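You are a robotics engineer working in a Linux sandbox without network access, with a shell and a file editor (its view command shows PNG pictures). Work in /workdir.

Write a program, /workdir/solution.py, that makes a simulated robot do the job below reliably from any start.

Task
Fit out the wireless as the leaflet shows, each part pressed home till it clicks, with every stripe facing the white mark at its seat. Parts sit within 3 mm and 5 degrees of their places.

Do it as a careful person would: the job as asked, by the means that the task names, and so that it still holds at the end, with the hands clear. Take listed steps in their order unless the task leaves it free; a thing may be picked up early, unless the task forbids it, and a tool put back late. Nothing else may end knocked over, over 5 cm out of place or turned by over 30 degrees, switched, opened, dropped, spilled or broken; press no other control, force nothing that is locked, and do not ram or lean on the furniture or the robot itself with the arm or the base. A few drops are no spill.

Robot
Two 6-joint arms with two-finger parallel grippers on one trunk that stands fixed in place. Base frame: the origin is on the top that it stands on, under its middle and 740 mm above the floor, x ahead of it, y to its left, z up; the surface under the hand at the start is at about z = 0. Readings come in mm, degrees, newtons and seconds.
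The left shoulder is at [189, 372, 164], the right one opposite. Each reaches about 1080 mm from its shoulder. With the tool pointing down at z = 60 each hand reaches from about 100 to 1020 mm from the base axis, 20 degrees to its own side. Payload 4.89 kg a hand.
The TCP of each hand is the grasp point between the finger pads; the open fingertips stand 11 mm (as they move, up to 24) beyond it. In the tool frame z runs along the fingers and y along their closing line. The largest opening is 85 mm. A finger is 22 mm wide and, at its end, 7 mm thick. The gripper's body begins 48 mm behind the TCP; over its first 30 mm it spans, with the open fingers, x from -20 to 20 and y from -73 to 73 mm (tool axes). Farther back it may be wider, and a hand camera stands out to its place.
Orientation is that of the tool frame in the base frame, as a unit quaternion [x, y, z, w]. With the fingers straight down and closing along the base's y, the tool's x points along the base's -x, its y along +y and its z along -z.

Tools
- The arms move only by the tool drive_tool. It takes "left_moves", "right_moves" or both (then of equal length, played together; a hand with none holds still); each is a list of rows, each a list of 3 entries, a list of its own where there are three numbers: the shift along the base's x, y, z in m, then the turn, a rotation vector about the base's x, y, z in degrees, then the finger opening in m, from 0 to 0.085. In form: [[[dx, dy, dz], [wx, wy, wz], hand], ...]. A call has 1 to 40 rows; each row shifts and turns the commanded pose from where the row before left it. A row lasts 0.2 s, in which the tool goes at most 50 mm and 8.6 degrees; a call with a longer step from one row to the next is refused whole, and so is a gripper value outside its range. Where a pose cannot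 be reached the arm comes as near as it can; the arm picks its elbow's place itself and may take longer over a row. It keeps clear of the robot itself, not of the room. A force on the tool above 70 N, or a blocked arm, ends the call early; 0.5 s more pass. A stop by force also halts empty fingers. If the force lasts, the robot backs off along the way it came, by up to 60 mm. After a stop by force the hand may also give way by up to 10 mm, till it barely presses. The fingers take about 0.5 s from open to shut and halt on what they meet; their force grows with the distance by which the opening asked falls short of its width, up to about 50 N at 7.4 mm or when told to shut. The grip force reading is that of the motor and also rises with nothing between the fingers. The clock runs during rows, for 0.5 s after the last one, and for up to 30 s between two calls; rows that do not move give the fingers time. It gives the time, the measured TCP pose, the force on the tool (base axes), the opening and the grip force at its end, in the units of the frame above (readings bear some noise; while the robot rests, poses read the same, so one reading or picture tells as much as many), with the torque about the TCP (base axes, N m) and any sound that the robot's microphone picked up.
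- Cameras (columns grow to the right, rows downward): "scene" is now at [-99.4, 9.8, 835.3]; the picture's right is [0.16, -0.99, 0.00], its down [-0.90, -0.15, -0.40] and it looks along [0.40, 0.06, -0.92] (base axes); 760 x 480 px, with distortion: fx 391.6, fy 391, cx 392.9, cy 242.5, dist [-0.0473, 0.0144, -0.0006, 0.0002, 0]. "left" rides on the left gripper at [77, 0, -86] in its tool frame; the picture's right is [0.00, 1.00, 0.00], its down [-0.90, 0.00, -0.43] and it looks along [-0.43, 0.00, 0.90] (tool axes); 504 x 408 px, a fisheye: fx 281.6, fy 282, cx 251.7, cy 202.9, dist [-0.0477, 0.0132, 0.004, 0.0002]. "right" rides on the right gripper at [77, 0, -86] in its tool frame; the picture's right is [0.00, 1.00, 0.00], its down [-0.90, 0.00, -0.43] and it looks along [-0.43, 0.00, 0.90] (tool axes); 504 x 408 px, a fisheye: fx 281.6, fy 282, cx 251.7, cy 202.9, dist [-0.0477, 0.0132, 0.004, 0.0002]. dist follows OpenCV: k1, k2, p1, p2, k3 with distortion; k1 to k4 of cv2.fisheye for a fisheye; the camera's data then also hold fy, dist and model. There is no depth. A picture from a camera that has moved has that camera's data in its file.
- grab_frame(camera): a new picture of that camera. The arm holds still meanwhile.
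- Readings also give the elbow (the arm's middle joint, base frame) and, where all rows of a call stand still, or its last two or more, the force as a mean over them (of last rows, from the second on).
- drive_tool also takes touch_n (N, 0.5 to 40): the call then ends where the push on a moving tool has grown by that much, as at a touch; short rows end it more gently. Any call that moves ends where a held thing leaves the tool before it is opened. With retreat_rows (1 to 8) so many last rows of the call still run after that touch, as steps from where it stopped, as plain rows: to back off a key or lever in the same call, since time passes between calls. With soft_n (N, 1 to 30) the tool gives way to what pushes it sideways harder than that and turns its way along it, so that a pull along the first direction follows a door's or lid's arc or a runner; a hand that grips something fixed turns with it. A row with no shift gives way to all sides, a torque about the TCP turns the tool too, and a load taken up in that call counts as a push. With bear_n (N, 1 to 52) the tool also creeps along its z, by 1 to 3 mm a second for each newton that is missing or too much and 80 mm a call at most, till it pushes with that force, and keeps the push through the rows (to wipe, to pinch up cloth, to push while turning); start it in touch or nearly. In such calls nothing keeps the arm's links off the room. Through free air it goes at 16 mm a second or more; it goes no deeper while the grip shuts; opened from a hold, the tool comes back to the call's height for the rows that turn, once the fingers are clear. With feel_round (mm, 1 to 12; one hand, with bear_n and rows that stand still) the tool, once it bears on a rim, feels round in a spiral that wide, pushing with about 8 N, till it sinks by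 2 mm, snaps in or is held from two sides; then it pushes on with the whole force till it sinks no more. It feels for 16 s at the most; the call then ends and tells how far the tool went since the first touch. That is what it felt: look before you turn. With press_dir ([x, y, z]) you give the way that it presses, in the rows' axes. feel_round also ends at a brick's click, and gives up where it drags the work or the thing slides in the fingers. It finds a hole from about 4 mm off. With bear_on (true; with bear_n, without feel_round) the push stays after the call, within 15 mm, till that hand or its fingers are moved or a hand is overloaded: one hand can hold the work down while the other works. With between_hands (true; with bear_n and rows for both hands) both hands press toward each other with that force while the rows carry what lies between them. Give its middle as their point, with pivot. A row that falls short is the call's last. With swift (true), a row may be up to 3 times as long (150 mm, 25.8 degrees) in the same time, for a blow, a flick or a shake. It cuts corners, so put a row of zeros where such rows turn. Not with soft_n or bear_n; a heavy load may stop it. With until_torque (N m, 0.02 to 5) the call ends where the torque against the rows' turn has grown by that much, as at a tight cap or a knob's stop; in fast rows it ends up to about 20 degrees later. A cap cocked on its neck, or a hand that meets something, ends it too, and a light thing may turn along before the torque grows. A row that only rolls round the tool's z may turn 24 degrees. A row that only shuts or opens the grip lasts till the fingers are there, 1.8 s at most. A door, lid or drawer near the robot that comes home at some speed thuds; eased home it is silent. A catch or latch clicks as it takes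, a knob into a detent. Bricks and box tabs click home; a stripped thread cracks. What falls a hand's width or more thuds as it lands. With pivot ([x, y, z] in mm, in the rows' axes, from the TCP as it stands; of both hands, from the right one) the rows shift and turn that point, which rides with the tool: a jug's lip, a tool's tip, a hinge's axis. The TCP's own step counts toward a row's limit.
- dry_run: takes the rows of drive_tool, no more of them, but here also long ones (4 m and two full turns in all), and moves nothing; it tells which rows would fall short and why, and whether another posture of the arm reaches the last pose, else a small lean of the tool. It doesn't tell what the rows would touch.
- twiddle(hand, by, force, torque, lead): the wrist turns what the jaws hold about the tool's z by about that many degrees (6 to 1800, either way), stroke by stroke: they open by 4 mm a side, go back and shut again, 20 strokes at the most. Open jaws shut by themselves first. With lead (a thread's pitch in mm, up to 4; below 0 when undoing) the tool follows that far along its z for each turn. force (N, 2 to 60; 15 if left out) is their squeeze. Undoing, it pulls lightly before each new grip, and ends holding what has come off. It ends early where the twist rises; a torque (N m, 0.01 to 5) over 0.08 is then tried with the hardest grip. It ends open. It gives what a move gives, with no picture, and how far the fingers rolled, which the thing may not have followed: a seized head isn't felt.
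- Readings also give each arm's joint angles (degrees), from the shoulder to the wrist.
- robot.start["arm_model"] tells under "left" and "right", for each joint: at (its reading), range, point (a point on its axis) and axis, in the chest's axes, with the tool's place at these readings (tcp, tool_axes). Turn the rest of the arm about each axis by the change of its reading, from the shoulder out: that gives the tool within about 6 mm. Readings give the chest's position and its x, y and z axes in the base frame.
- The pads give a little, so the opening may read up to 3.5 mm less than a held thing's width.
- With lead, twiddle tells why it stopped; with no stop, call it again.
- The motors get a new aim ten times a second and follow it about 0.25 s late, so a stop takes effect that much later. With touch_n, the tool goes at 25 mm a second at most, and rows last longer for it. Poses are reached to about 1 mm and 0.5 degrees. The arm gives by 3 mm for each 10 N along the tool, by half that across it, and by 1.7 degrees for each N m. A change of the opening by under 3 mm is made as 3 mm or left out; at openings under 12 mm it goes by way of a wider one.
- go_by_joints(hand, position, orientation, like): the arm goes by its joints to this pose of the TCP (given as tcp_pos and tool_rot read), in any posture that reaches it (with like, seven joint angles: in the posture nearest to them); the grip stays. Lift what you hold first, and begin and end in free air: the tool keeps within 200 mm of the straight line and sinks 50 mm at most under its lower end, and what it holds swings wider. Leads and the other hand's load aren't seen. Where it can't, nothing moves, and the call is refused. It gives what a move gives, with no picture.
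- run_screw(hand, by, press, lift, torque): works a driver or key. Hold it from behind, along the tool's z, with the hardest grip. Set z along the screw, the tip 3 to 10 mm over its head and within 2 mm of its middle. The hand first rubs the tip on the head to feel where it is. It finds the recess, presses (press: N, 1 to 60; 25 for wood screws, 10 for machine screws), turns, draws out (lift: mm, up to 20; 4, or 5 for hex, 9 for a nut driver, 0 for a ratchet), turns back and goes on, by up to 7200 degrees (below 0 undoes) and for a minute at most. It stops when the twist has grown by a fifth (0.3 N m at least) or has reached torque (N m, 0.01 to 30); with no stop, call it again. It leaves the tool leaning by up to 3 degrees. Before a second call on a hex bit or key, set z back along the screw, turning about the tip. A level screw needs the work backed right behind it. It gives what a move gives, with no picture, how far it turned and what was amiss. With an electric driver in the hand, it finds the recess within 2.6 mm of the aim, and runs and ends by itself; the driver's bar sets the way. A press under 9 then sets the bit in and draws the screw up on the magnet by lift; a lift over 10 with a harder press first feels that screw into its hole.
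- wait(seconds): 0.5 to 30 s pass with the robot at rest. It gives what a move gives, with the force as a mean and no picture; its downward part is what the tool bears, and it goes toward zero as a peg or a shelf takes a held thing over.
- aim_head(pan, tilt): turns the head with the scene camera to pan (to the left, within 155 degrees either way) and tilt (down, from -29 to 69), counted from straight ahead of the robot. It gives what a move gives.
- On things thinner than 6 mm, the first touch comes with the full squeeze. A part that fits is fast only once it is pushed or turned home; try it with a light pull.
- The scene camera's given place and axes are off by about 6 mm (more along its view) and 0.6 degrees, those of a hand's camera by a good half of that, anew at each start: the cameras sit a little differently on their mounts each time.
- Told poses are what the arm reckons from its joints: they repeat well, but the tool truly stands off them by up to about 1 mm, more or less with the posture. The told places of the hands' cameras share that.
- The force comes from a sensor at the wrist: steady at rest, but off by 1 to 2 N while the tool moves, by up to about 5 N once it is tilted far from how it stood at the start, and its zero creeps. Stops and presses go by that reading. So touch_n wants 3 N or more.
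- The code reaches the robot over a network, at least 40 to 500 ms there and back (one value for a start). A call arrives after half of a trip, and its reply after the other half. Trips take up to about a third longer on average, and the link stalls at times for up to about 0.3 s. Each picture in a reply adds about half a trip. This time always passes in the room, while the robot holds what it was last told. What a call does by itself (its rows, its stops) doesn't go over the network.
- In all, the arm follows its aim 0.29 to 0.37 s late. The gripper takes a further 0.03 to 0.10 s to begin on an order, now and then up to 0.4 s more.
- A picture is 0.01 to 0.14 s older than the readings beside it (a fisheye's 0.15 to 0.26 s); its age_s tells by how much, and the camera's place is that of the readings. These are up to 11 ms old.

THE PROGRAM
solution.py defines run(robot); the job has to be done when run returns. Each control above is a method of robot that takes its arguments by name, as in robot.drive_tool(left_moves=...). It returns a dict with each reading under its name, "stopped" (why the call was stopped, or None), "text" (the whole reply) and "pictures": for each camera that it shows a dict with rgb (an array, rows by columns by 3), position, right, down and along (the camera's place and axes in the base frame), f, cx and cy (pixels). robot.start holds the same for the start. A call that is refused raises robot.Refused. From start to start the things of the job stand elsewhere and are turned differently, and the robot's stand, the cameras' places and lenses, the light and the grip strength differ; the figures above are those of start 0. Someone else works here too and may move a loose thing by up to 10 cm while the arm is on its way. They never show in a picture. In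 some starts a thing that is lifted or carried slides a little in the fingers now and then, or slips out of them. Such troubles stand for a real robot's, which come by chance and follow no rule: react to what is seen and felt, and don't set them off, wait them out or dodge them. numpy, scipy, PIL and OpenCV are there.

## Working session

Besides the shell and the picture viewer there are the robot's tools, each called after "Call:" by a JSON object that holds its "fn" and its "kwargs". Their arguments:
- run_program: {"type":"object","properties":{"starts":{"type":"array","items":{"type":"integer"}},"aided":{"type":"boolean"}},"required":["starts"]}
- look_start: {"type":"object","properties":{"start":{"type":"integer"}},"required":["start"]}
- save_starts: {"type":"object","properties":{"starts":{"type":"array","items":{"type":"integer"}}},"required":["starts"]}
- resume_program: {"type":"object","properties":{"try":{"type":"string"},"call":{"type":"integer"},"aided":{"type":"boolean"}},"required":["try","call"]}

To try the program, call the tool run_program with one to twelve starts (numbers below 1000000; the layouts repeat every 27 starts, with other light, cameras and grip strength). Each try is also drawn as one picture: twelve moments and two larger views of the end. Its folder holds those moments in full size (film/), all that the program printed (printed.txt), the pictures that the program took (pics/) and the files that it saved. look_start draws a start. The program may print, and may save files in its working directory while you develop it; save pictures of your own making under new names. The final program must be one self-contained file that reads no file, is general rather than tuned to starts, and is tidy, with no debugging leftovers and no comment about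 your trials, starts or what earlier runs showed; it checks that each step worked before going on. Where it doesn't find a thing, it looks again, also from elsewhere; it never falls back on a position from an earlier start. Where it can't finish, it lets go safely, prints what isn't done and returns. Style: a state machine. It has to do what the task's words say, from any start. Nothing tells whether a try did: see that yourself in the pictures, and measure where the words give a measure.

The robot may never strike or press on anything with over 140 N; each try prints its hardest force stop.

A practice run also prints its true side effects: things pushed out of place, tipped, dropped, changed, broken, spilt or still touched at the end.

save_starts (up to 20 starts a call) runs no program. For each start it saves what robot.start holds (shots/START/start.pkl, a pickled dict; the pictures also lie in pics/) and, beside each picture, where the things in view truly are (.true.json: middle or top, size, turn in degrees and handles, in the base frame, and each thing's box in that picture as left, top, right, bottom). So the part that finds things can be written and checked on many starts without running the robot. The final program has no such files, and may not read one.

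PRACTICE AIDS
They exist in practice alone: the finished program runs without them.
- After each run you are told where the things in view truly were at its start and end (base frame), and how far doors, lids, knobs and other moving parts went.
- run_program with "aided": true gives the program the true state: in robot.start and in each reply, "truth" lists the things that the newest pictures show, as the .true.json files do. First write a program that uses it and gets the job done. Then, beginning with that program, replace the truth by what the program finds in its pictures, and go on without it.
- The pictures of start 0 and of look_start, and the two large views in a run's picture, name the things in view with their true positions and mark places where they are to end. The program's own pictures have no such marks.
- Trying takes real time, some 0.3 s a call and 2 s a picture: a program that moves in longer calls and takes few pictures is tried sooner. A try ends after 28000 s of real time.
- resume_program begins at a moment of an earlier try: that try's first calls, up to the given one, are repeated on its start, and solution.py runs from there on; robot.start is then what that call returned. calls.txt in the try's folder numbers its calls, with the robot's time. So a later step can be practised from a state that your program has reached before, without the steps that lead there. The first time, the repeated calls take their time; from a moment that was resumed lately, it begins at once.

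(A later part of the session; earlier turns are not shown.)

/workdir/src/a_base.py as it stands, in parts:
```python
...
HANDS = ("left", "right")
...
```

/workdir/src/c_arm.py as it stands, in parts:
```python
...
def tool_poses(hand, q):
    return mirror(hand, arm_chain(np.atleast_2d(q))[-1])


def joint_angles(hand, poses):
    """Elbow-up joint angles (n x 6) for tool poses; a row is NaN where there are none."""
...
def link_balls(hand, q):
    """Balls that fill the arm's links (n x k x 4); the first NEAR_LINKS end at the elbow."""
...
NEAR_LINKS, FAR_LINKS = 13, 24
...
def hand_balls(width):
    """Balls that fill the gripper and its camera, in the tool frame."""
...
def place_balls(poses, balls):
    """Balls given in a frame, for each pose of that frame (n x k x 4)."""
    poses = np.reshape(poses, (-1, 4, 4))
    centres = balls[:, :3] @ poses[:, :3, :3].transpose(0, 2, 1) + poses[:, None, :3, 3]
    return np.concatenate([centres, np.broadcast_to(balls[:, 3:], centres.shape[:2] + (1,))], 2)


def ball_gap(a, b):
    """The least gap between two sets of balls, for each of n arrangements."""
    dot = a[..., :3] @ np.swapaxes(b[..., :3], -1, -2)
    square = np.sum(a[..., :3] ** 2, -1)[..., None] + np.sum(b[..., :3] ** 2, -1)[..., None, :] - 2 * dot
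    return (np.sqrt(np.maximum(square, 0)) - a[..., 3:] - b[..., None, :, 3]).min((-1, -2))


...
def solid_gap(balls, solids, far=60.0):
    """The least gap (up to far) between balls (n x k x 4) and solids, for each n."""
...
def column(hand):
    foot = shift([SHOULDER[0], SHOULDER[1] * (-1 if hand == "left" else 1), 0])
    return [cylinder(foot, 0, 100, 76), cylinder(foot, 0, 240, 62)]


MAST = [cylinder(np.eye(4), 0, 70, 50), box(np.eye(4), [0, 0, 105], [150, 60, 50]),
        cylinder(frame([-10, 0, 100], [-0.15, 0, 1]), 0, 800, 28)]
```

```bash
cd /workdir && cat solution.py && cat dev/exp_base.py && cat dev/camx.py && cat mont.py && cat build.py
```

```text
"""Fit out the wireless: five valves, two coils, two cans, the dial and two knobs.

The program is a state machine (class Job). It surveys the bench with the hand cameras and
then takes the parts in the leaflet's order. One hand picks a lying part up and passes it
to the other, which holds it by its top. The free hand's camera measures how the part and
its stripe sit in that grip. The part is lowered into its seat by feel and pressed till it
is heard to click. All lengths are in mm, all angles in degrees.
"""
import heapq
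import itertools
from dataclasses import dataclass, field

import cv2
import numpy as np
from scipy.optimize import least_squares
from scipy.spatial.transform import Rotation

HANDS = ("left", "right")
X, Y, Z = np.eye(3)


# ---------------------------------------------------------------- poses

def unit(v):
    v = np.asarray(v, float)
    return v / (np.linalg.norm(v, axis=-1, keepdims=True) + 1e-12)


def heading(angle):
    """The level direction at this angle from x."""
    a = np.radians(angle)
    return np.stack([np.cos(a), np.sin(a), np.zeros_like(a)], -1)


def bearing(v):
    return np.degrees(np.arctan2(v[..., 1], v[..., 0]))


def wrap(angle):
    return (angle + 180.0) % 360.0 - 180.0


def angle_between(a, b):
    return np.degrees(np.arccos(np.clip(np.sum(unit(a) * unit(b), -1), -1, 1)))


def shift(v):
    pose = np.eye(4)
    pose[:3, 3] = v
    return pose


def turn(rotvec):
    pose = np.eye(4)
    pose[:3, :3] = cv2.Rodrigues(np.radians(np.asarray(rotvec, float)))[0]
    return pose


def frame(origin, z, x=None):
    """The pose at origin with this z axis, and with its x axis as near to x as can be."""
    z = unit(z)
    if x is None:
        x = X if abs(z[0]) < 0.8 else Y
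    y = unit(np.cross(z, x))
    pose = shift(origin)
    pose[:3, :3] = np.stack([np.cross(y, z), y, z], 1)
    return pose


def upright(origin, yaw):
    return frame(origin, Z, heading(yaw))


def inverse(pose):
    return np.linalg.inv(pose)


def transform(pose, points):
    return np.asarray(points, float) @ pose[:3, :3].T + pose[:3, 3]


def difference(a, b):
    """Shift and rotation vector, in base axes, that lead from pose a to pose b."""
    rotvec = Rotation.from_matrix(b[:3, :3] @ a[:3, :3].T).as_rotvec(degrees=True)
    return b[:3, 3] - a[:3, 3], rotvec


def between(a, b, count):
    """Evenly spaced poses after a, up to b."""
    step, rotvec = difference(a, b)
    poses = np.tile(a, (count, 1, 1))
    for pose, share in zip(poses, np.arange(1, count + 1) / count):
        pose[:3, :3] = turn(rotvec * share)[:3, :3] @ a[:3, :3]
        pose[:3, 3] += step * share
    return poses


# ---------------------------------------------------------------- the robot's body

SHOULDER = np.array([60.0, -420.0, 164.0])  # of the right arm; the left is its mirror image
UPPER_ARM, FOREARM, WRIST_SIDE, WRIST_LINK, TOOL_LENGTH = 425.0, 392.0, 134.0, 100.0, 242.0
JOINT_LOW = np.array([-120.0, -70.0, 12.0, -60.0, 16.0, -172.0])
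JOINT_HIGH = np.array([120.0, 95.0, 161.0, 230.0, 164.0, 172.0])
JOINT_TRAVEL = np.array([9.0, 10.0, 7.0, 4.0, 4.0, 1.6])  # mm that a degree moves the arm
FULLY_OPEN = 85.0


def mirror(hand, poses):
    flip = np.array([1.0, -1.0 if hand == "left" else 1.0, 1.0, 1.0])
    return poses * flip[:, None] * flip


def arm_chain(q):
    """Joint places, the sideways axis and the tool poses of a right arm at angles q (n x 6)."""
    j1, j2, j3, j4, j5, j6 = np.radians(q).T[..., None]
    out = np.cos(j1) * X + np.sin(j1) * Y
    side = np.cos(j1) * Y - np.sin(j1) * X
    pitch = j2 + j3 - j4
    link = np.cos(pitch) * out - np.sin(pitch) * Z
    elbow = SHOULDER + UPPER_ARM * (np.sin(j2) * out + np.cos(j2) * Z)
    wrist = elbow + FOREARM * (np.sin(j2 + j3) * out + np.cos(j2 + j3) * Z)
    centre = wrist + WRIST_SIDE * side + WRIST_LINK * link
    z = np.cos(j5) * side - np.sin(j5) * (np.sin(pitch) * out + np.cos(pitch) * Z)
    x = -np.cos(j6) * link - np.sin(j6) * np.cross(z, link)
    poses = np.tile(np.eye(4), (len(q), 1, 1))
    poses[:, :3] = np.stack([x, np.cross(z, x), z, centre + TOOL_LENGTH * z], 2)
    return elbow, wrist, centre, side, poses


def tool_poses(hand, q):
    return mirror(hand, arm_chain(np.atleast_2d(q))[-1])


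def joint_angles(hand, poses):
    """Elbow-up joint angles (n x 6) for tool poses; a row is NaN where there are none."""
    poses = mirror(hand, np.reshape(poses, (-1, 4, 4)))
    x, z = poses[:, :3, 0], poses[:, :3, 2]
    centre = poses[:, :3, 3] - TOOL_LENGTH * z - SHOULDER
    with np.errstate(invalid="ignore"):
        reach = np.sqrt(centre[:, 0] ** 2 + centre[:, 1] ** 2 - WRIST_SIDE ** 2)
        j1 = np.radians(wrap(bearing(centre))) - np.arctan2(WRIST_SIDE, reach)
        out = heading(np.degrees(j1))
        side = np.cross(Z, out)
        j5 = np.arccos(np.sum(z * side, 1))
        pitch = np.arctan2(-np.sum(z * out, 1), -z[:, 2])
        link = np.cos(pitch)[:, None] * out - np.sin(pitch)[:, None] * Z
        j6 = np.arctan2(-np.sum(x * np.cross(z, link), 1), -np.sum(x * link, 1))
        far, high = reach - WRIST_LINK * np.cos(pitch), centre[:, 2] + WRIST_LINK * np.sin(pitch)
        j3 = np.arccos((far ** 2 + high ** 2 - UPPER_ARM ** 2 - FOREARM ** 2) / (2 * UPPER_ARM * FOREARM))
        j2 = np.arctan2(far, high) - np.arctan2(FOREARM * np.sin(j3), UPPER_ARM + FOREARM * np.cos(j3))
    q = np.degrees(np.stack([j1, j2, j3, j2 + j3 - pitch, j5, j6], 1))
    q[~(np.all((q >= JOINT_LOW) & (q <= JOINT_HIGH), 1) & (reach > 40))] = np.nan
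    return q


def beads(a, b, count, radius):
    """Balls (x, y, z, radius) in a row from a to b."""
    share = np.linspace(0, 1, count)[:, None]
    centres = np.asarray(a, float)[..., None, :] * (1 - share) + np.asarray(b, float)[..., None, :] * share
    return np.concatenate([centres, np.full(centres.shape[:-1] + (1,), radius)], -1)


def link_balls(hand, q):
    """Balls that fill the arm's links (n x k x 4); the first NEAR_LINKS end at the elbow."""
    elbow, wrist, centre, side, poses = arm_chain(np.atleast_2d(q))
    z = poses[:, :3, 2]
    balls = np.concatenate([
        beads(SHOULDER + 60 * side, SHOULDER + 158 * side, 3, 62),
        beads(SHOULDER + 138 * side, elbow + 138 * side, 10, 53),
        beads(elbow + 27 * side, elbow + 147 * side, 4, 58),
        beads(elbow + 7 * side, wrist + 7 * side, 10, 42),
        beads(wrist - 13 * side, wrist + WRIST_SIDE * side, 5, 43),
        beads(wrist + WRIST_SIDE * side, centre, 4, 43),
        beads(centre - 20 * z, centre + 100 * z, 5, 43)], 1)
    return balls * [1, -1 if hand == "left" else 1, 1, 1]


NEAR_LINKS, FAR_LINKS = 13, 24


def fingertip(width):
    """How far the fingertips stand beyond the TCP at this opening."""
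    return 11.0 + np.sqrt(57.15 ** 2 - (width / 2 - 4.9) ** 2) - 43.04


def hand_balls(width):
    """Balls that fill the gripper and its camera, in the tool frame."""
    tip, inner = fingertip(width), width / 2
    knuckle = np.array([0, inner + 25.7, tip - 51])
    finger = [beads([x, inner + 3.5, tip - 3.5], [x, inner + 3.5, tip - 34], 6, 3.5) for x in (-7.8, -2.6, 2.6, 7.8)]
    for x in (-3.5, 3.5):
        finger.append(beads([x, inner + 8.5, tip - 11], knuckle + 2 * x * X, 7, 6.0))
        finger.append(beads(knuckle + 2 * x * X, [2 * x, 62, -88], 5, 10.0))
        finger.append(beads([3 * x, inner + 10, tip - 46], [3 * x, 13, -75], 4, 8.0))
    finger = np.concatenate(finger)
    body = [beads([0, -28, -70], [0, 28, -70], 3, 22.0), beads([0, -45, -92], [0, 45, -92], 2, 20.0),
            beads([0, 0, -104], [0, 0, -135], 2, 42.0), beads([42, 0, -135], [78, 0, -105], 3, 16.0),
            beads([80, 0, -96], [80, 0, -96], 1, 23.0), beads([-40, 0, -128], [-40, 0, -128], 1, 18.0)]
    return np.concatenate([finger, finger * [1, -1, 1, 1]] + body)


def place_balls(poses, balls):
    """Balls given in a frame, for each pose of that frame (n x k x 4)."""
    poses = np.reshape(poses, (-1, 4, 4))
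    centres = balls[:, :3] @ poses[:, :3, :3].transpose(0, 2, 1) + poses[:, None, :3, 3]
    return np.concatenate([centres, np.broadcast_to(balls[:, 3:], centres.shape[:2] + (1,))], 2)


def ball_gap(a, b):
    """The least gap between two sets of balls, for each of n arrangements."""
    dot = a[..., :3] @ np.swapaxes(b[..., :3], -1, -2)
    square = np.sum(a[..., :3] ** 2, -1)[..., None] + np.sum(b[..., :3] ** 2, -1)[..., None, :] - 2 * dot
    return (np.sqrt(np.maximum(square, 0)) - a[..., 3:] - b[..., None, :, 3]).min((-1, -2))


@dataclass
class Solid:
    """A box, or a cylinder along z, about the origin of its pose."""
    pose: np.ndarray
    half: tuple
    round: bool = False

    def distance(self, points):
        p = np.abs((points - self.pose[:3, 3]) @ self.pose[:3, :3])
        if self.round:
            p = np.stack([np.hypot(p[..., 0], p[..., 1]), p[..., 2]], -1) - self.half[1:]
        else:
            p = p - self.half
        return np.linalg.norm(np.maximum(p, 0), axis=-1) + np.minimum(p.max(-1), 0)


def box(pose, centre, size):
    return Solid(pose @ shift(centre), tuple(np.array(size) / 2))


def cylinder(pose, low, high, radius):
    return Solid(pose @ shift(Z * (low + high) / 2), (radius, radius, (high - low) / 2), True)


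def solid_gap(balls, solids, far=60.0):
    """The least gap (up to far) between balls (n x k x 4) and solids, for each n."""
    gap = np.full(len(balls), far)
    low, high = (balls[..., :3] - balls[..., 3:]).min(1), (balls[..., :3] + balls[..., 3:]).max(1)
    for solid in solids:
        centre, extent = solid.pose[:3, 3], np.abs(solid.pose[:3, :3]) @ solid.half
        near = np.all((low < centre + extent + far) & (high > centre - extent - far), 1)
        if near.any():
            gaps = solid.distance(balls[near, :, :3]) - balls[near, :, 3]
            gap[near] = np.minimum(gap[near], gaps.min(1))
    return gap


def column(hand):
    foot = shift([SHOULDER[0], SHOULDER[1] * (-1 if hand == "left" else 1), 0])
    return [cylinder(foot, 0, 100, 76), cylinder(foot, 0, 240, 62)]


MAST = [cylinder(np.eye(4), 0, 70, 50), box(np.eye(4), [0, 0, 105], [150, 60, 50]),
        cylinder(frame([-10, 0, 100], [-0.15, 0, 1]), 0, 800, 28)]


import numpy as np, time, pickle
from scipy.spatial.transform import Rotation as Rot
def frame0(z,x):
    z=np.array(z,float); z/=np.linalg.norm(z); x=np.array(x,float); x-=z*(x@z); x/=np.linalg.norm(x)
    return np.stack([x,np.cross(z,x),z],1)
def hd(a): return np.array([np.cos(np.radians(a)),np.sin(np.radians(a)),0])
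def rz(a): return Rot.from_euler('z',a,degrees=True).as_matrix()
DOWN=frame0([0,0,-1],[-1,0,0])
class XX:
    def __init__(s,robot):
        s.robot=robot; s.r=robot.start; s.w={h:min(85,s.r[h+'_width']) for h in('left','right')}; s.log=[]
    def pose(s,h): return np.array(s.r[h+'_tcp_pos'],float),Rot.from_quat(s.r[h+'_tool_rot']).as_matrix()
    def rows(s,h,p,R,n=None,step=45):
        p0,R0=s.pose(h); d=np.array(p)-p0; rv=Rot.from_matrix(R@R0.T).as_rotvec(degrees=True)
        m=int(max(1,np.ceil(np.linalg.norm(d)/step),np.ceil(np.linalg.norm(rv)/8)))
        n=n or m
        return [[list(d/n/1000),list(rv/n),s.w[h]/1000]]*n
    def still(s,h,n): return [[[0,0,0],[0,0,0],s.w[h]/1000]]*n
    def show(s,h,tag=''):
        r=s.r; extra={k:v for k,v in r.items() if k not in('text','truth','pictures','time','stopped') and not k.startswith(('left_','right_','chest')) and 'joints allow' not in k}
        print(f"{tag} t={r['time']} {h} p={r[h+'_tcp_pos']} F={r[h+'_wrist_force']} T={r[h+'_torque']} w={r[h+'_width']} g={r[h+'_grasp_force']} stop={(r['stopped'] or '')[:75]} { {k:v for k,v in extra.items() if not k.startswith('stopped')} }")
    def drive(s,h,rows,tag='',**k):
        s.r=s.robot.drive_tool(**{h+'_moves':rows},**k); s.show(h,tag)
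    def go(s,h,p,R,w=None,rest=2,step=45,tag='go',**k):
        if w is not None: s.w[h]=w
        s.drive(h,s.rows(h,p,R,step=step)+s.still(h,rest),tag,**k)
    def rel(s,h,d,**k):
        p,R=s.pose(h); s.go(h,p+np.array(d),R,**k)
    def grip(s,h,w):
        s.w[h]=w; s.drive(h,s.still(h,3),'grip')
    def pic(s,h,name=None):
        r=s.robot.grab_frame(camera=h); s.log.append((h,{k:v for k,v in s.r.items() if k not in('pictures','text')},r['pictures'][h],r.get('truth')))
        pickle.dump(s.log,open('log.pkl','wb'))
        if name:
            for t in r.get('truth') or []:
                if name in t['name']: print('   truth',t['name'],t['centre'],t['yaw'],t['tilt'])
def run(robot):
    x=XX(robot); out=[]; rng=np.random.default_rng(1)
    x.go('left',[400,330,330],DOWN); x.go('right',[400,-330,330],DOWN)
    # finger hull by touch against the case's right side (start 8: case 336,35 yaw -90: side y=-125)
    for w in (45,):
        x.go('right',[310,-200,150],DOWN,w=w)
        for zt in (47,42,36,29,20,10,3):
            z=zt+fingertip(w)
            x.go('right',[310,-190,z],DOWN,rest=0)
            x.drive('right',[[[0,.002,0],[0,0,0],w/1000]]*25,tag='side %d'%zt,touch_n=4); print('  thick',-125-x.pose('right')[0][1]-w/2)
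            x.rel('right',[0,-12,0],rest=0)
    x.go('right',[350,-200,150],DOWN)
    for w in (85,60,45,30):
        x.go('right',[345,-230,35],DOWN,w=w)
        x.drive('right',[[[0,0,-.0015],[0,0,0],w/1000]]*20,tag='table',touch_n=4); print('  tip',w,x.pose('right')[0][2],fingertip(w))
        x.rel('right',[0,0,15],rest=0)
    x.go('right',[400,-330,330],DOWN,w=50)
    for hand,sg in(('left',1),('right',-1)):
      x.w[hand]=50; x.grip(hand,50)
      for i in range(150):
        k=i%3
        if k==0: p=np.array([60,420*sg,0])+heading(rng.uniform(-110,80)*sg)*rng.uniform(90,200)+Z*rng.uniform(25,150)
        elif k==1: p=np.array([rng.uniform(-20,90),rng.uniform(-80,80),rng.uniform(25,300)])
        else: p=np.array([rng.uniform(60,250),-sg*rng.uniform(230,450),rng.uniform(25,150)])
        R=turn(heading(rng.uniform(0,360))*rng.uniform(0,35))[:3,:3]@rz(rng.uniform(-120,120))@DOWN
        p0,R0=x.pose(hand); rv=Rot.from_matrix(R@R0.T).as_rotvec(degrees=True); d=p-p0
        rows=[[[0,0,0],list(rv),.05]]+[[list(d/30000),[0,0,0],.05]]*30
        r=robot.dry_run(**{hand+'_moves':rows})
        out.append((hand,p0,R,d,r['text'],{k:v for k,v in x.r.items() if 'joint' in k}))
    pickle.dump(out,open('dry.pkl','wb'))
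import numpy as np, time, pickle
from scipy.spatial.transform import Rotation as Rot
def frame(z,x):
    z=np.array(z,float); z/=np.linalg.norm(z); x=np.array(x,float); x-=z*(x@z); x/=np.linalg.norm(x)
    return np.stack([x,np.cross(z,x),z],1)
def hd(a): return np.array([np.cos(np.radians(a)),np.sin(np.radians(a)),0])
def rz(a): return Rot.from_euler('z',a,degrees=True).as_matrix()
DOWN=frame([0,0,-1],[-1,0,0])
class X:
    def __init__(s,robot):
        s.robot=robot; s.r=robot.start; s.w={h:min(85,s.r[h+'_width']) for h in('left','right')}; s.log=[]
    def pose(s,h): return np.array(s.r[h+'_tcp_pos'],float),Rot.from_quat(s.r[h+'_tool_rot']).as_matrix()
    def rows(s,h,p,R,n=None,step=45):
        p0,R0=s.pose(h); d=np.array(p)-p0; rv=Rot.from_matrix(R@R0.T).as_rotvec(degrees=True)
        m=int(max(1,np.ceil(np.linalg.norm(d)/step),np.ceil(np.linalg.norm(rv)/8)))
        n=n or m
        return [[list(d/n/1000),list(rv/n),s.w[h]/1000]]*n
    def still(s,h,n): return [[[0,0,0],[0,0,0],s.w[h]/1000]]*n
    def show(s,h,tag=''):
        r=s.r; extra={k:v for k,v in r.items() if k not in('text','truth','pictures','time','stopped') and not k.startswith(('left_','right_','chest')) and 'joints allow' not in k}
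        print(f"{tag} t={r['time']} {h} p={r[h+'_tcp_pos']} F={r[h+'_wrist_force']} T={r[h+'_torque']} w={r[h+'_width']} g={r[h+'_grasp_force']} stop={(r['stopped'] or '')[:75]} { {k:v for k,v in extra.items() if not k.startswith('stopped')} }")
    def drive(s,h,rows,tag='',**k):
        s.r=s.robot.drive_tool(**{h+'_moves':rows},**k); s.show(h,tag)
    def go(s,h,p,R,w=None,rest=2,step=45,tag='go',**k):
        if w is not None: s.w[h]=w
        s.drive(h,s.rows(h,p,R,step=step)+s.still(h,rest),tag,**k)
    def rel(s,h,d,**k):
        p,R=s.pose(h); s.go(h,p+np.array(d),R,**k)
    def grip(s,h,w):
        s.w[h]=w; s.drive(h,s.still(h,3),'grip')
    def pic(s,h,name=None):
        r=s.robot.grab_frame(camera=h); s.log.append((h,{k:v for k,v in s.r.items() if k not in('pictures','text')},r['pictures'][h],r.get('truth')))
        pickle.dump(s.log,open('log.pkl','wb'))
        if name:
            for t in r.get('truth') or []:
                if name in t['name']: print('   truth',t['name'],t['centre'],t['yaw'],t['tilt'])
import numpy as np, json, cv2
class Cam:
    def __init__(s,f):
        d=json.load(open(f[:-4]+'.json')); s.d=d
        s.p=np.array(d['position']); s.R=np.array([d['right'],d['down'],d['along']]); s.k=d['dist']
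        s.f=np.array([d['f'],d['fy']]); s.c=np.array([d['cx'],d['cy']]); s.rgb=cv2.imread(f)[:,:,::-1]
    def proj(s,P):
        q=(np.asarray(P,float)-s.p)@s.R.T; r=np.hypot(q[...,0],q[...,1])+1e-9; t=np.arctan2(r,q[...,2]); t2=t*t; k=s.k
        td=t*(1+t2*(k[0]+t2*(k[1]+t2*(k[2]+t2*k[3]))))
        return q[...,:2]*(td/r)[...,None]*s.f+s.c
    def ray(s,uv):
        m=(np.asarray(uv,float)-s.c)/s.f; td=np.linalg.norm(m,axis=-1)+1e-12; t=td.copy(); k=s.k
        for _ in range(8):
            t2=t*t; t=td/(1+t2*(k[0]+t2*(k[1]+t2*(k[2]+t2*k[3]))))
        v=np.concatenate([m*(np.sin(t)/td)[...,None],np.cos(t)[...,None]],-1)
        return v@s.R
    def ortho(s,o,ex,ey,w,h,res):
        a,b=np.meshgrid((np.arange(w)-w/2)*res,(np.arange(h)-h/2)*res)
        uv=s.proj(np.asarray(o)+a[...,None]*ex+b[...,None]*ey).astype(np.float32)
        return cv2.remap(np.ascontiguousarray(s.rgb),uv[...,0],uv[...,1],cv2.INTER_CUBIC)
import sys,glob
from PIL import Image, ImageDraw
def mont(files,out,cols=3,scale=1.0,rot=True,crop=None):
    ims=[]
    for f in files:
        im=Image.open(f).convert('RGB')
        if rot and 'scene' not in f: im=im.rotate(180)
        if crop: im=im.crop(crop)
        if scale!=1: im=im.resize((int(im.width*scale),int(im.height*scale)),Image.LANCZOS)
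        ImageDraw.Draw(im).text((3,3),f.split('/')[-1][:-4],fill=(0,255,0))
        ims.append(im)
    w=max(i.width for i in ims);h=max(i.height for i in ims)
    W=Image.new('RGB',(w*min(cols,len(ims)),h*((len(ims)+cols-1)//cols)))
    for i,im in enumerate(ims): W.paste(im,((i%cols)*w,(i//cols)*h))
    W.save(out)
if __name__=='__main__':
    mont(sys.argv[4:],sys.argv[1],int(sys.argv[2]),float(sys.argv[3]))
import glob,sys
parts=sorted(glob.glob('src/*.py'))
open(sys.argv[1] if len(sys.argv)>1 else 'solution.py','w').write(''.join(open(p).read() for p in parts).rstrip()+'\n')
```

View /workdir/start0/pics/000_scene.png

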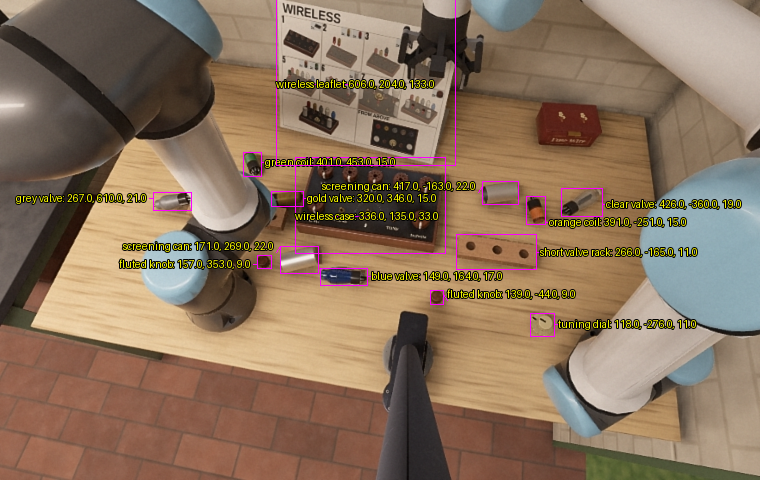

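```bash
cd /workdir && python3 -c "
import pickle
d=pickle.load(open('runs/010_start8/dry.pkl','rb'))
import collections,re
print(d[0][5])
c=collections.Counter(re.sub(r'[-0-9.]+','#',x[4]) for x in d)
for k,v in c.most_common(20): print(v,k[:400])
"; ls v | head -50; ls runs; cat shots/0/pics/000_scene.true.json | head -c 3000
```

```text
{'left_joint angles': [-7.5, -23.0, 0.0, 110.5, 87.5, 90.0, -7.5], 'right_joint angles': [-7.4, -22.8, 0.0, 110.5, 87.5, 90.2, -7.4], "left joints allow a turn about the tool's z of": [160.0, -180.0]}
66 every row is in reach
9 left hand would fall short: row #, #, #, #, #, #, #, # (row #: the arm would meet the other arm; short by # mm and # degrees; no clear posture reaches the last pose from here)
8 left hand would fall short: row #, #, #, #, #, #, # (row #: the arm would meet the other arm; short by # mm and # degrees; no clear posture reaches the last pose from here)
8 right hand would fall short: row #, #, #, #, #, #, # (row #: the arm would meet the other arm; short by # mm and # degrees; no clear posture reaches the last pose from here)
7 right hand would fall short: row #, #, #, #, # (row #: the arm would meet the other arm; short by # mm and # degrees; no clear posture reaches the last pose from here)
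6 right hand would fall short: row #, #, #, #, #, #, #, #, # (row #: the arm would meet the other arm; short by # mm and # degrees; no clear posture reaches the last pose from here)
6 right hand would fall short: row #, #, #, # (row #: the arm would meet the robot's body; short by # mm and # degrees; no clear posture reaches the last pose from here; it does with the tool turned by [#, #, #] degrees about the base axes)
6 right hand would fall short: row #, #, #, # (row #: the arm would meet the other arm; short by # mm and # degrees; no clear posture reaches the last pose from here)
5 left hand would fall short: row #, #, #, #, # (row #: the arm would meet the robot's body; short by # mm and # degrees; no clear posture reaches the last pose from here)
5 left hand would fall short: row #, #, #, #, #, #, #, #, #, #, #, #, #, #, # (row #: the arm would meet the robot's body; short by # mm and # degrees; no clear posture reaches the last pose from here)
5 right hand would fall short: row #, # (row #: the arm would meet the robot's body; short by # mm and # degrees; no clear posture reaches the last pose from here)
5 right hand would fall short: row #, #, #, #, #, #, #, # (row #: the arm would meet the other arm; short by # mm and # degrees; no clear posture reaches the last pose from here)
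4 left hand would fall short: row #, # (row #: the arm would meet the robot's body; short by # mm and # degrees; no clear posture reaches the last pose from here)
4 left hand would fall short: row #, #, # (row #: the arm would meet the other arm; short by # mm and # degrees; no clear posture reaches the last pose from here)
4 right hand would fall short: row #, #, #, #, #, #, #, # (row #: the arm would meet the robot's body; short by # mm and # degrees; no clear posture reaches the last pose from here; it does with the tool turned by [#, #, #] degrees about the base axes)
3 left hand would fall short: row #, #, #, # (row #: the arm would meet the other arm; short by # mm and # degrees; no clear posture reaches the last pose from here)
3 left hand would fall short: row #, #, #, #, #, #, #, # (row #: the arm would meet the robot's body; short by # mm and # degrees; no clear posture reaches the last pose from here; it does with the tool turned by [#, #, #] degrees about the base axes)
3 left hand would fall short: row #, #, #, #, #, #, # (row #: the arm would meet the robot's body; short by # mm and # degrees; no clear posture reaches the last pose from here; it does with the tool turned by [#, #, #] degrees about the base axes)
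3 left hand would fall short: row #, #, #, #, #, #, #, #, #, # (row #: the arm would meet the robot's body; short by # mm and # degrees; no clear posture reaches the last pose from here; it does with the tool turned by [#, #, #] degrees about the base axes)
3 left hand would fall short: row #, #, #, #, #, # (row #: the arm would meet the other arm; short by # mm and # degrees; no clear posture reaches the last pose from here)
a.png
b.png
m0.png
m12.png
m18.png
m24.png
m6.png
003_start9
004_start9
005_start9
006_start9
007_start36
008_start36
009_start0
009_start1
009_start2
010_start8
{"time_s": 0.0, "things": [{"name": "wireless case", "centre": [336.0, 135.0, 33.0], "size": [320.0, 190.0, 66.0], "yaw": -90.0, "tilt": 0, "foot_top_z": [0.0, 66.0], "box": [295, 157, 445, 253]}, {"name": "red valve", "centre": [195.0, 508.0, 15.0], "size": [31.0, 31.0, 91.0], "yaw": 22.0, "tilt": 91, "foot_top_z": [-3.0, 34.0]}, {"name": "gold valve", "centre": [320.0, 346.0, 15.0], "size": [31.0, 31.0, 99.0], "yaw": 13.0, "tilt": 91, "foot_top_z": [-3.0, 34.0], "box": [271, 191, 303, 206]}, {"name": "grey valve", "centre": [267.0, 610.0, 21.0], "size": [37.0, 37.0, 106.0], "yaw": 56.0, "tilt": 97, "foot_top_z": [-7.0, 48.0], "box": [153, 192, 191, 210]}, {"name": "clear valve", "centre": [426.0, -360.0, 19.0], "size": [40.0, 40.0, 112.0], "yaw": 66.0, "tilt": 85, "foot_top_z": [-9.0, 46.0], "box": [561, 188, 602, 216]}, {"name": "blue valve", "centre": [149.0, 164.0, 17.0], "size": [37.0, 37.0, 102.0], "yaw": -154.0, "tilt": 87, "foot_top_z": [-7.0, 42.0], "box": [320, 268, 367, 285]}, {"name": "green coil", "centre": [401.0, 453.0, 15.0], "size": [31.0, 31.0, 66.0], "yaw": 109.0, "tilt": 93, "foot_top_z": [-4.0, 35.0], "box": [243, 152, 261, 176]}, {"name": "screening can", "centre": [171.0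, 269.0, 22.0], "size": [45.0, 45.0, 75.0], "yaw": 114.0, "tilt": 90, "foot_top_z": [0.0, 45.0], "box": [280, 246, 318, 273]}, {"name": "orange coil", "centre": [391.0, -251.0, 15.0], "size": [31.0, 31.0, 66.0], "yaw": -88.0, "tilt": 93, "foot_top_z": [-4.0, 35.0], "box": [526, 196, 545, 224]}, {"name": "screening can", "centre": [417.0, -163.0, 22.0], "size": [45.0, 45.0, 75.0], "yaw": 108.0, "tilt": 90, "foot_top_z": [0.0, 45.0], "box": [482, 181, 518, 204]}, {"name": "fluted knob", "centre": [157.0, 353.0, 9.0], "size": [26.0, 26.0, 18.0], "yaw": -176.0, "tilt": 0, "foot_top_z": [0.0, 18.0], "box": [257, 255, 271, 268]}, {"name": "fluted knob", "centre": [139.0, -44.0, 9.0], "size": [26.0, 26.0, 18.0], "yaw": 81.0, "tilt": 0, "foot_top_z": [0.0, 18.0], "box": [430, 290, 443, 304]}, {"name": "tuning dial", "centre": [118.0, -276.0, 11.0], "size": [48.0, 48.0, 21.0], "yaw": 154.0, "tilt": 0, "foot_top_z": [0.0, 21.0], "box": [530, 313, 554, 336]}, {"name": "wireless leaflet", "centre": [606.0, 204.0, 133.0], "size": [420.0, 193.0, 265.0], "yaw": -97.0, "tilt": 0, "foot_top_z": [0.0, 265.0], "box": [276, -2, 455, 165]}, {"name": "stall preserve", "centre": [491.0, 1026.0, 53.0], "size": [68.0, 68.0, 105.0], "yaw": -91.0, "tilt": 0, "foot_top_z": [0.0, 105.0]}, {"name": "short valve rack", "centre": [266.0, -165.0, 11.0], "size": [175.0, 50.0, 22.0], "yaw": -90.0, "tilt": 0, "foot_top_z": [0.0, 22.0], "box": [456, 234, 536, 269]}]}
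```

```bash
cd /workdir && cat > dev/an_dry.py <<'EOF'
import sys,pickle,re
sys.path.insert(0,'.')
exec(open('src/a_base.py').read()+open('src/c_arm.py').read())
d=pickle.load(open('runs/010_start8/dry.pkl','rb'))
print(d[5][4])
hb=hand_balls(50)
res=[]
for hand,p0,R,dd,text,j in d:
    other=HANDS[1-HANDS.index(hand)]
    qo=np.delete(j[other+'_joint angles'],2)
    ob=np.concatenate([link_balls(other,qo),place_balls(tool_poses(other,qo),hb)],1)
    P=np.tile(np.eye(4),(31,1,1)); P[:,:3,:3]=R; P[:,:3,3]=p0+np.arange(31)[:,None]/30*dd
    q=joint_angles(hand,P)
    m=re.search(r'row (\d+)',text)
    first=int(m.group(1)) if m else None
    why=re.search(r'\(row \d+: ([^;]*)',text); why=why.group(1) if why else 'ok'
    ok=~np.isnan(q[:,0]); qq=np.nan_to_num(q)
    L=link_balls(hand,qq); H=place_balls(P,hb)
    A=np.concatenate([L[:,NEAR_LINKS:],H],1)
    g=dict(mastH=solid_gap(H,MAST,200),mastL=solid_gap(L,MAST,200),colH=solid_gap(H,column(hand),200),colL=solid_gap(L[:,FAR_LINKS:],column(hand),200),
      selfH=ball_gap(H,L[:,:NEAR_LINKS]),selfL=ball_gap(L[:,FAR_LINKS+3:],L[:,:NEAR_LINKS-3]),ocol=solid_gap(A,column(other),200),oarm=ball_gap(np.concatenate([L,H],1),ob))
    idx=30 if first is None else first-1
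    s=' '.join(f'{k}={v[idx]:.0f}/{v[max(idx-1,0)]:.0f}' for k,v in g.items() if v[idx]<45)
    res.append((why,hand,idx,ok[idx],np.round(P[idx,:3,3]),s,np.round(q[idx])))
for r in sorted(res,key=lambda r:r[0]): print(r[0][:34],r[1][0],*r[2:6], r[6] if r[5]=='' else '')
EOF
python3 dev/an_dry.py | cut -c1-190 | awk 'NR<=215'
```

```text
left hand would fall short: row 28, 29, 30, 31 (row 28: the arm would meet the other arm; short by 22.0 mm and 0.0 degrees; no clear posture reaches the last pose from here)
joint 6 at its end (1 is at the sh l 30 False [ 87.  44. 243.] mastH=8/22 
joint 6 at its end (1 is at the sh l 18 False [218. -58. 165.]  [nan nan nan nan nan nan]
joint 6 at its end (1 is at the sh l 24 False [ 135. -149.  105.] oarm=30/50 
joint 6 at its end (1 is at the sh l 23 False [ 169. -159.  148.] oarm=22/47 
joint 6 at its end (1 is at the sh l 15 False [287. 452. 236.]  [nan nan nan nan nan nan]
joint 6 at its end (1 is at the sh l 25 False [70. 55. 98.] mastH=-5/5 selfH=42/34 
joint 6 at its end (1 is at the sh l 27 False [ 26.  72. 115.] mastH=11/24 
joint 6 at its end (1 is at the sh r 24 False [118. -17. 199.] mastH=30/41 
joint 6 at its end (1 is at the sh r 23 False [219. 139. 132.]  [nan nan nan nan nan nan]
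joint 6 at its end (1 is at the sh r 19 False [151. -90. 156.]  [nan nan nan nan nan nan]
joint 6 at its end (1 is at the sh r 18 False [305.  90. 185.]  [nan nan nan nan nan nan]
ok l 30 True [ 71. -15. 176.] mastH=13/19 
ok l 30 False [ 86.  36. 174.] mastH=25/30 
ok l 30 True [ 45. -38. 256.] mastH=-6/7 mastL=24/37 
ok l 30 True [ 71.  62. 207.]  [ 51. -15. 123.  90.  70. -21.]
ok l 30 True [ 218. -244.  128.] oarm=21/28 
ok l 30 True [ 86. -16. 106.] mastH=-28/-19 mastL=31/44 
ok l 30 True [224. 445.  90.] mastL=28/32 selfH=20/24 
ok l 30 True [  2.  78. 234.] mastH=12/26 
ok l 30 True [ 90. -38. 258.] mastH=8/8 mastL=26/41 
ok l 30 True [ 75.  37. 191.] mastH=33/46 
ok l 30 True [ 51.  72. 121.] mastH=17/29 mastL=35/50 
ok l 30 True [ 48. -40. 135.] mastH=-8/-2 mastL=-5/-1 oarm=43/57 
ok l 30 True [161. 519.  59.] colH=27/28 selfH=41/43 
ok l 30 True [ 51. -35. 221.] mastH=13/12 
ok l 30 True [214. 491. 126.] selfH=41/50 
ok l 30 True [ 78.  65. 274.] mastH=36/50 
ok l 30 True [ 229. -322.   58.] mastL=38/48 oarm=27/31 
ok l 30 True [ 210. -379.   78.] mastL=19/30 ocol=32/33 oarm=15/20 
ok l 30 True [ 21. -28. 222.] mastH=-14/-7 
ok l 30 True [ 229. -391.   76.] ocol=37/52 oarm=30/31 
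ok l 30 True [67.  0. 87.] mastH=-27/-20 
ok l 30 True [ 37. -59. 169.] mastH=-1/0 mastL=-2/7 
ok l 30 True [ 75.  66. 199.] mastH=17/32 mastL=35/47 
ok l 30 True [ 230. -290.  148.] oarm=38/43 
ok l 30 True [  6. -74. 237.] mastH=-14/-2 mastL=-20/-9 
ok l 30 True [ 204. -265.   50.] oarm=26/34 
ok l 30 True [200. 545. 147.]  [ -78.  -46.  145.   92.   95. -172.]
ok l 30 True [  5.  43. 219.] mastH=-14/1 mastL=-14/1 
ok l 30 True [ 17. -29. 243.] mastH=-1/15 
ok l 30 True [218. 401.  98.] colH=42/49 selfH=25/34 
ok l 30 True [30. 68. 45.] mastH=-35/-18 mastL=-4/10 
ok l 30 True [87. 54. 28.] mastH=4/18 mastL=39/54 colL=39/32 
ok l 30 True [ 63.  68. 139.] mastH=6/16 mastL=43/58 
ok l 30 True [221. 401.  39.] colH=44/51 
ok l 30 True [ 71.  69. 289.]  [ 45. -36. 127.  94.  64.  80.]
ok r 30 True [ 88.   3. 279.] mastH=33/47 
ok r 30 True [ 21. -59. 151.] mastH=-4/11 
ok r 30 True [248. 425. 150.] ocol=40/44 oarm=42/40 
ok r 30 True [ 63. -23. 233.] mastH=28/43 
ok r 30 True [ 83. -77. 263.]  [ 59. -37. 133. 115.  84. -53.]
ok r 30 True [ 198. -299.   68.] selfH=40/43 
ok r 30 True [ 74. -30.  82.] mastH=-15/-7 mastL=33/44 
ok r 30 True [ 71.  72. 252.]  [73. 16. 83. 70. 90. 18.]
ok r 30 True [ 11. -43. 230.] mastH=-14/0 mastL=12/28 
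ok r 30 True [210. 440. 141.] mastL=-4/11 ocol=7/6 oarm=16/22 
ok r 30 True [ 185. -342.   72.] colH=27/34 colL=27/37 selfH=27/32 
ok r 30 True [ 76.  64. 297.]  [ 67.   2.  93.  82.  80. -53.]
ok r 30 True [ 74. -56.  53.] mastH=8/21 mastL=32/46 
ok r 30 True [ 231. -411.  143.] selfH=27/34 
ok r 30 True [ -3. -75. 263.] mastH=-1/12 mastL=33/49 
ok r 30 True [228. 380.  99.] ocol=19/35 oarm=11/18 
ok r 30 True [ 64.  -6. 288.] mastH=-28/-15 mastL=32/47 
ok r 30 True [ 55.  58. 261.] mastH=7/12 mastL=20/33 
ok r 30 True [ 185. -523.   90.]  [-66. -29. 148.  98. 104.  55.]
ok r 30 True [ 64. -78.  81.] mastH=-1/10 mastL=-15/-2 
ok r 30 True [222. 246. 116.] oarm=39/49 
ok r 30 True [ 24.  52. 136.] mastH=8/-4 mastL=3/15 
ok r 30 True [ 29.  16. 275.] mastH=0/17 mastL=44/54 
ok r 30 True [236. 402.  90.] mastL=19/28 ocol=22/24 oarm=10/11 
ok r 30 True [ 17. -50. 209.] mastH=0/16 
ok r 30 True [ -3. -72. 145.] mastH=19/26 mastL=38/54 
ok r 30 True [ 78. -29. 230.] mastH=3/17 mastL=29/44 
ok r 30 True [ 15. -45. 287.] mastH=-15/0 mastL=19/35 
ok r 30 True [ 13.  52. 184.] mastH=-3/1 mastL=39/51 
ok r 30 True [ 55. -10. 161.] mastH=4/10 mastL=29/45 
ok r 30 True [ 41. -20. 211.] mastH=-4/10 mastL=36/47 
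the arm would meet the other arm l 23 True [ 187. -232.  125.] oarm=10/20 
the arm would meet the other arm l 27 False [ 182. -197.  126.] oarm=-21/1 
the arm would meet the other arm l 22 True [ 171. -213.  169.] oarm=3/30 
the arm would meet the other arm l 23 True [ 171. -207.  173.] oarm=9/30 
the arm would meet the other arm l 29 True [ 231. -346.  133.] oarm=-9/1 
the arm would meet the other arm l 27 True [ 194. -340.  137.] oarm=14/23 
the arm would meet the other arm l 26 True [ 219. -251.   74.] oarm=7/21 
the arm would meet the other arm l 25 True [ 177. -229.   78.] oarm=-3/15 
the arm would meet the other arm l 24 True [ 183. -252.   89.] oarm=-30/-3 
the arm would meet the other arm l 19 True [ 194. -159.  180.] oarm=21/46 
the arm would meet the other arm l 27 True [ 143. -193.  139.] mastL=33/33 oarm=11/32 
the arm would meet the other arm l 29 True [ 223. -224.   46.] mastL=40/51 oarm=-1/14 
the arm would meet the other arm l 23 False [ 231. -203.   99.] oarm=-3/14 
the arm would meet the other arm l 24 True [ 170. -215.  142.] oarm=6/29 
the arm would meet the other arm l 26 True [ 116. -165.   89.] oarm=-3/16 
the arm would meet the other arm l 28 True [ 215. -219.  139.] oarm=-1/11 
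the arm would meet the other arm l 24 True [ 155. -203.  124.] oarm=8/31 
the arm would meet the other arm l 23 True [ 209. -207.  133.] oarm=11/27 
the arm would meet the other arm l 27 True [ 163. -244.  165.] oarm=-11/8 
the arm would meet the other arm l 24 True [ 168. -187.  139.] oarm=2/21 
the arm would meet the other arm l 24 True [ 237. -216.  128.] oarm=8/19 
the arm would meet the other arm l 19 True [ 219. -159.  158.] mastL=39/41 oarm=9/34 
the arm would meet the other arm l 23 True [ 187. -259.  189.] oarm=5/22 
the arm would meet the other arm l 22 True [ 175. -213.  134.] oarm=-20/5 
the arm would meet the other arm l 23 True [ 203. -246.  133.] oarm=4/22 
the arm would meet the other arm l 28 True [ 144. -210.  121.] oarm=-18/4 
the arm would meet the other arm l 26 True [ 184. -212.  128.] oarm=1/22 
the arm would meet the other arm l 21 True [ 246. -188.  198.] oarm=-9/0 
the arm would meet the other arm l 24 True [ 194. -274.  170.] ocol=13/37 oarm=1/17 
the arm would meet the other arm l 25 True [ 185. -187.  112.] oarm=-16/6 
the arm would meet the other arm l 24 True [ 173. -186.  103.] oarm=-7/15 
the arm would meet the other arm l 30 True [ 212. -303.   68.] oarm=21/24 
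the arm would meet the other arm l 24 True [ 236. -271.  113.] oarm=-4/13 
the arm would meet the other arm l 20 True [ 192. -186.  149.] oarm=8/23 
the arm would meet the other arm l 23 True [ 178. -262.  134.] ocol=43/69 oarm=-5/18 
the arm would meet the other arm l 28 True [ 172. -209.  154.] oarm=-3/19 
the arm would meet the other arm l 28 True [ 190. -237.  127.] oarm=14/15 
the arm would meet the other arm l 25 True [ 123. -156.  130.] oarm=-4/15 
the arm would meet the other arm l 28 True [ 160. -202.   74.] oarm=-10/11 
the arm would meet the other arm l 23 True [ 183. -178.  156.] oarm=16/38 
the arm would meet the other arm l 23 True [ 221. -214.  127.] oarm=5/25 
the arm would meet the other arm r 22 True [205. 223. 137.] oarm=9/17 
the arm would meet the other arm r 22 True [202. 164. 177.] oarm=13/33 
the arm would meet the other arm r 25 True [192. 306. 102.] oarm=9/7 
the arm would meet the other arm r 20 True [214. 132. 147.] oarm=2/24 
the arm would meet the other arm r 27 True [215. 282. 108.] mastL=35/46 oarm=15/22 
the arm would meet the other arm r 23 True [197. 251.  98.] oarm=13/25 
the arm would meet the other arm r 23 True [249. 177. 150.] oarm=-13/6 
the arm would meet the other arm r 26 True [191. 190.  91.] oarm=8/22 
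the arm would meet the other arm r 24 True [198. 259. 151.] oarm=2/21 
the arm would meet the other arm r 27 True [187. 248. 140.] oarm=8/26 
the arm would meet the other arm r 23 True [162. 174. 136.] mastL=31/34 oarm=3/24 
the arm would meet the other arm r 29 True [193. 225.  96.] oarm=-7/13 
the arm would meet the other arm r 27 True [177. 263.  72.] oarm=-9/8 
the arm would meet the other arm r 28 True [207. 204. 151.] oarm=7/18 
the arm would meet the other arm r 26 True [177. 190.  70.] oarm=-13/4 
the arm would meet the other arm r 22 True [153. 184. 136.] oarm=8/29 
the arm would meet the other arm r 24 True [212. 238. 165.] oarm=10/22 
the arm would meet the other arm r 22 True [247. 230. 151.] oarm=6/22 
the arm would meet the other arm r 24 True [132. 143. 116.] oarm=-15/8 
the arm would meet the other arm r 26 True [130. 175. 104.] oarm=-19/3 
the arm would meet the other arm r 26 True [202. 296. 102.] ocol=32/54 oarm=-0/13 
the arm would meet the other arm r 28 True [180. 231.  56.] oarm=8/20 
the arm would meet the other arm r 24 True [163. 201. 120.] oarm=-12/11 
the arm would meet the other arm r 23 True [151. 162. 135.] oarm=-10/16 
the arm would meet the other arm r 24 True [238. 170. 133.] oarm=0/16 
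the arm would meet the other arm r 23 True [149. 200. 139.] oarm=-14/12 
the arm would meet the other arm r 28 True [197. 261. 115.] oarm=10/14 
the arm would meet the other arm r 24 True [179. 232. 138.] oarm=8/21 
the arm would meet the other arm r 24 True [241. 237. 131.] oarm=-4/7 
the arm would meet the other arm r 26 True [115. 161.  77.] oarm=-26/-3 
the arm would meet the other arm r 26 True [208. 267. 173.] oarm=11/23 
the arm would meet the other arm r 22 True [180. 163. 135.] oarm=-10/14 
the arm would meet the other arm r 29 True [195. 246. 106.] oarm=-16/3 
the arm would meet the other arm r 26 True [125. 160. 131.] oarm=7/28 
the arm would meet the other arm r 29 True [234. 230.  66.] oarm=1/14 
the arm would meet the other arm r 27 True [202. 358. 143.] mastL=27/40 ocol=28/48 oarm=10/20 
the arm would meet the other arm r 24 True [177. 217. 108.] oarm=-15/9 
the arm would meet the other arm r 27 True [227. 236.  98.] oarm=-4/13 
the arm would meet the other arm r 27 True [149. 197. 158.] oarm=-8/13 
the arm would meet the other arm r 29 True [220. 288.  90.] oarm=10/15 
the arm would meet the other arm r 22 True [236. 229. 159.] oarm=-10/9 
the arm would meet the other arm r 25 True [207. 292. 146.] oarm=10/18 
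the arm would meet the other arm r 23 True [146. 207. 167.] oarm=-9/17 
the arm would meet the robot's bod l 27 True [265. 372.  72.] colH=44/49 colL=16/26 selfH=25/32 selfL=42/53 
the arm would meet the robot's bod l 20 True [199. 315. 189.] selfH=17/29 
the arm would meet the robot's bod l 23 True [115. 288. 140.] selfH=10/17 
the arm would meet the robot's bod l 24 True [150. 326. 172.] colH=14/23 selfH=0/7 
the arm would meet the robot's bod l 24 True [ 88.   3. 228.] mastH=1/11 mastL=-33/-14 
the arm would meet the robot's bod l 22 False [201. 483. 160.] colH=15/23 
the arm would meet the robot's bod l 21 True [234. 421. 151.] mastL=44/63 colH=15/25 selfH=23/37 
the arm would meet the robot's bod l 26 True [ 46.  62. 156.] mastH=-16/0 mastL=5/18 
the arm would meet the robot's bod l 16 True [230. 439. 185.] mastL=9/37 selfH=41/57 
the arm would meet the robot's bod l 30 True [ 57. -59. 128.] mastH=-23/-13 
the arm would meet the robot's bod l 19 True [186. 316. 159.] selfH=13/25 
the arm would meet the robot's bod l 21 True [282. 363. 142.] selfH=18/30 
the arm would meet the robot's bod l 19 True [259. 434. 154.] mastL=-14/3 selfH=29/40 
the arm would meet the robot's bod l 16 True [223. 317. 205.] selfH=15/29 
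the arm would meet the robot's bod l 15 True [217. 321. 220.] selfH=11/30 
the arm would meet the robot's bod l 27 True [37. 34. 91.] mastH=-14/-3 mastL=-12/5 
the arm would meet the robot's bod l 12 False [287. 433. 242.]  [nan nan nan nan nan nan]
the arm would meet the robot's bod l 26 True [47. 25. 88.] mastH=-30/-25 mastL=4/23 
the arm would meet the robot's bod l 25 True [238. 339.  92.] selfH=14/23 
the arm would meet the robot's bod l 28 True [ 30.   9. 164.] mastH=-29/-11 mastL=-21/-6 
the arm would meet the robot's bod l 21 True [170. 301. 146.] colH=38/49 selfH=14/23 
the arm would meet the robot's bod l 30 True [82. 20. 57.] mastH=-30/-20 mastL=28/41 
the arm would meet the robot's bod l 24 True [255. 442. 102.] mastL=-13/1 selfH=20/29 
the arm would meet the robot's bod l 17 True [230. 457. 217.] mastL=13/41 
the arm would meet the robot's bod l 21 True [213. 349. 173.] colH=40/50 selfH=7/21 
the arm would meet the robot's bod l 30 True [ 10.  12. 246.] mastH=-21/-6 mastL=16/31 
the arm would meet the robot's bod l 16 True [237. 319. 200.] mastL=14/30 selfH=9/27 
the arm would meet the robot's bod l 27 True [ 43.  73. 124.] mastH=-23/-7 mastL=-19/-4 
the arm would meet the robot's bod l 12 False [290. 395. 250.]  [nan nan nan nan nan nan]
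the arm would meet the robot's bod l 25 True [ 65.  47. 177.] mastH=-25/-7 mastL=36/54 
the arm would meet the robot's bod l 23 True [269. 450. 130.] colL=27/37 selfL=43/55 
the arm would meet the robot's bod l 28 True [ 28.  19. 144.] mastH=-18/-5 mastL=-8/8 
the arm would meet the robot's bod l 10 False [285. 322. 270.]  [nan nan nan nan nan nan]
the arm would meet the robot's bod l 27 True [ 90.  24. 159.] mastH=-16/0 mastL=34/49 
the arm would meet the robot's bod l 18 True [296. 347. 195.] mastL=-19/-17 selfH=2/15 
the arm would meet the robot's bod l 26 True [46. 29. 98.] mastH=-14/-7 mastL=24/42 
the arm would meet the robot's bod l 21 True [189. 262. 130.] colH=38/39 selfH=3/12 
the arm would meet the robot's bod l 30 True [41. 68. 26.] mastH=-40/-30 mastL=-12/4 
the arm would meet the robot's bod l 13 True [240. 324. 215.] selfH=5/26 
the arm would meet the robot's bod l 27 True [ 43.  42. 248.] mastH=-31/-18 mastL=-20/-10 
the arm would meet the robot's bod l 15 True [226. 313. 194.] selfH=19/36 
the arm would meet the robot's bod l 16 True [227. 306. 203.] selfH=17/33 
the arm would meet the robot's bod l 29 True [ 38.  40. 123.] mastH=-8/1 mastL=22/36 
the arm would meet the robot's bod l 6 True [347. 383. 287.] mastL=-13/10 
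the arm would meet the robot's bod l 18 True [210. 327. 153.] selfH=9/23 
the arm would meet the robot's bod l 25 True [222. 461. 158.] selfH=21/26 
the arm would meet the robot's bod l 23 True [207. 469. 162.] mastL=-20/-11 selfH=15/24 
the arm would meet the robot's bod l 28 True [ 19.  26. 265.] mastH=-26/-11 mastL=7/24 
the arm would meet the robot's bod l 17 True [240. 299. 195.] selfH=11/25 
the arm would meet the robot's bod l 26 True [ 78.  87. 122.] mastH=7/21 mastL=-28/-11 
the arm would meet the robot's bod l 20 True [210. 317. 207.] selfH=22/34 
the arm would meet the robot's bod l 26 True [ 49.  42. 151.] mastH=-18/-3 mastL=44/62 
the arm would meet the robot's bod l 27 True [190. 360. 129.] colH=-7/0 selfH=22/33 
```

```bash
cd /workdir && ls runs/009_start1/pics runs/005_start9/pics | grep png | tr '\n' ' ' && python3 mont.py v/a.png 4 1 $(ls runs/009_start1/pics/*.png | grep -v scene | head -12)
```

```text
000_left.png 000_right.png 000_scene.png 005_left.png 007_left.png 010_left.png 012_left.png 015_left.png 017_right.png 018_left.png 025_right.png 026_left.png 027_scene.png 029_right.png 031_right.png 032_left.png 036_right.png 037_left.png 039_right.png 040_left.png 043_right.png 044_left.png 046_right.png 047_left.png 050_right.png 051_left.png 053_right.png 054_left.png 057_right.png 058_left.png 060_right.png 061_left.png 000_left.png 000_right.png 000_scene.png 003_left.png 004_right.png 007_left.png 008_right.png 012_left.png 013_right.png 015_left.png 016_right.png 020_left.png 023_left.png 025_left.png 029_right.png 032_right.png 034_right.png 
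```

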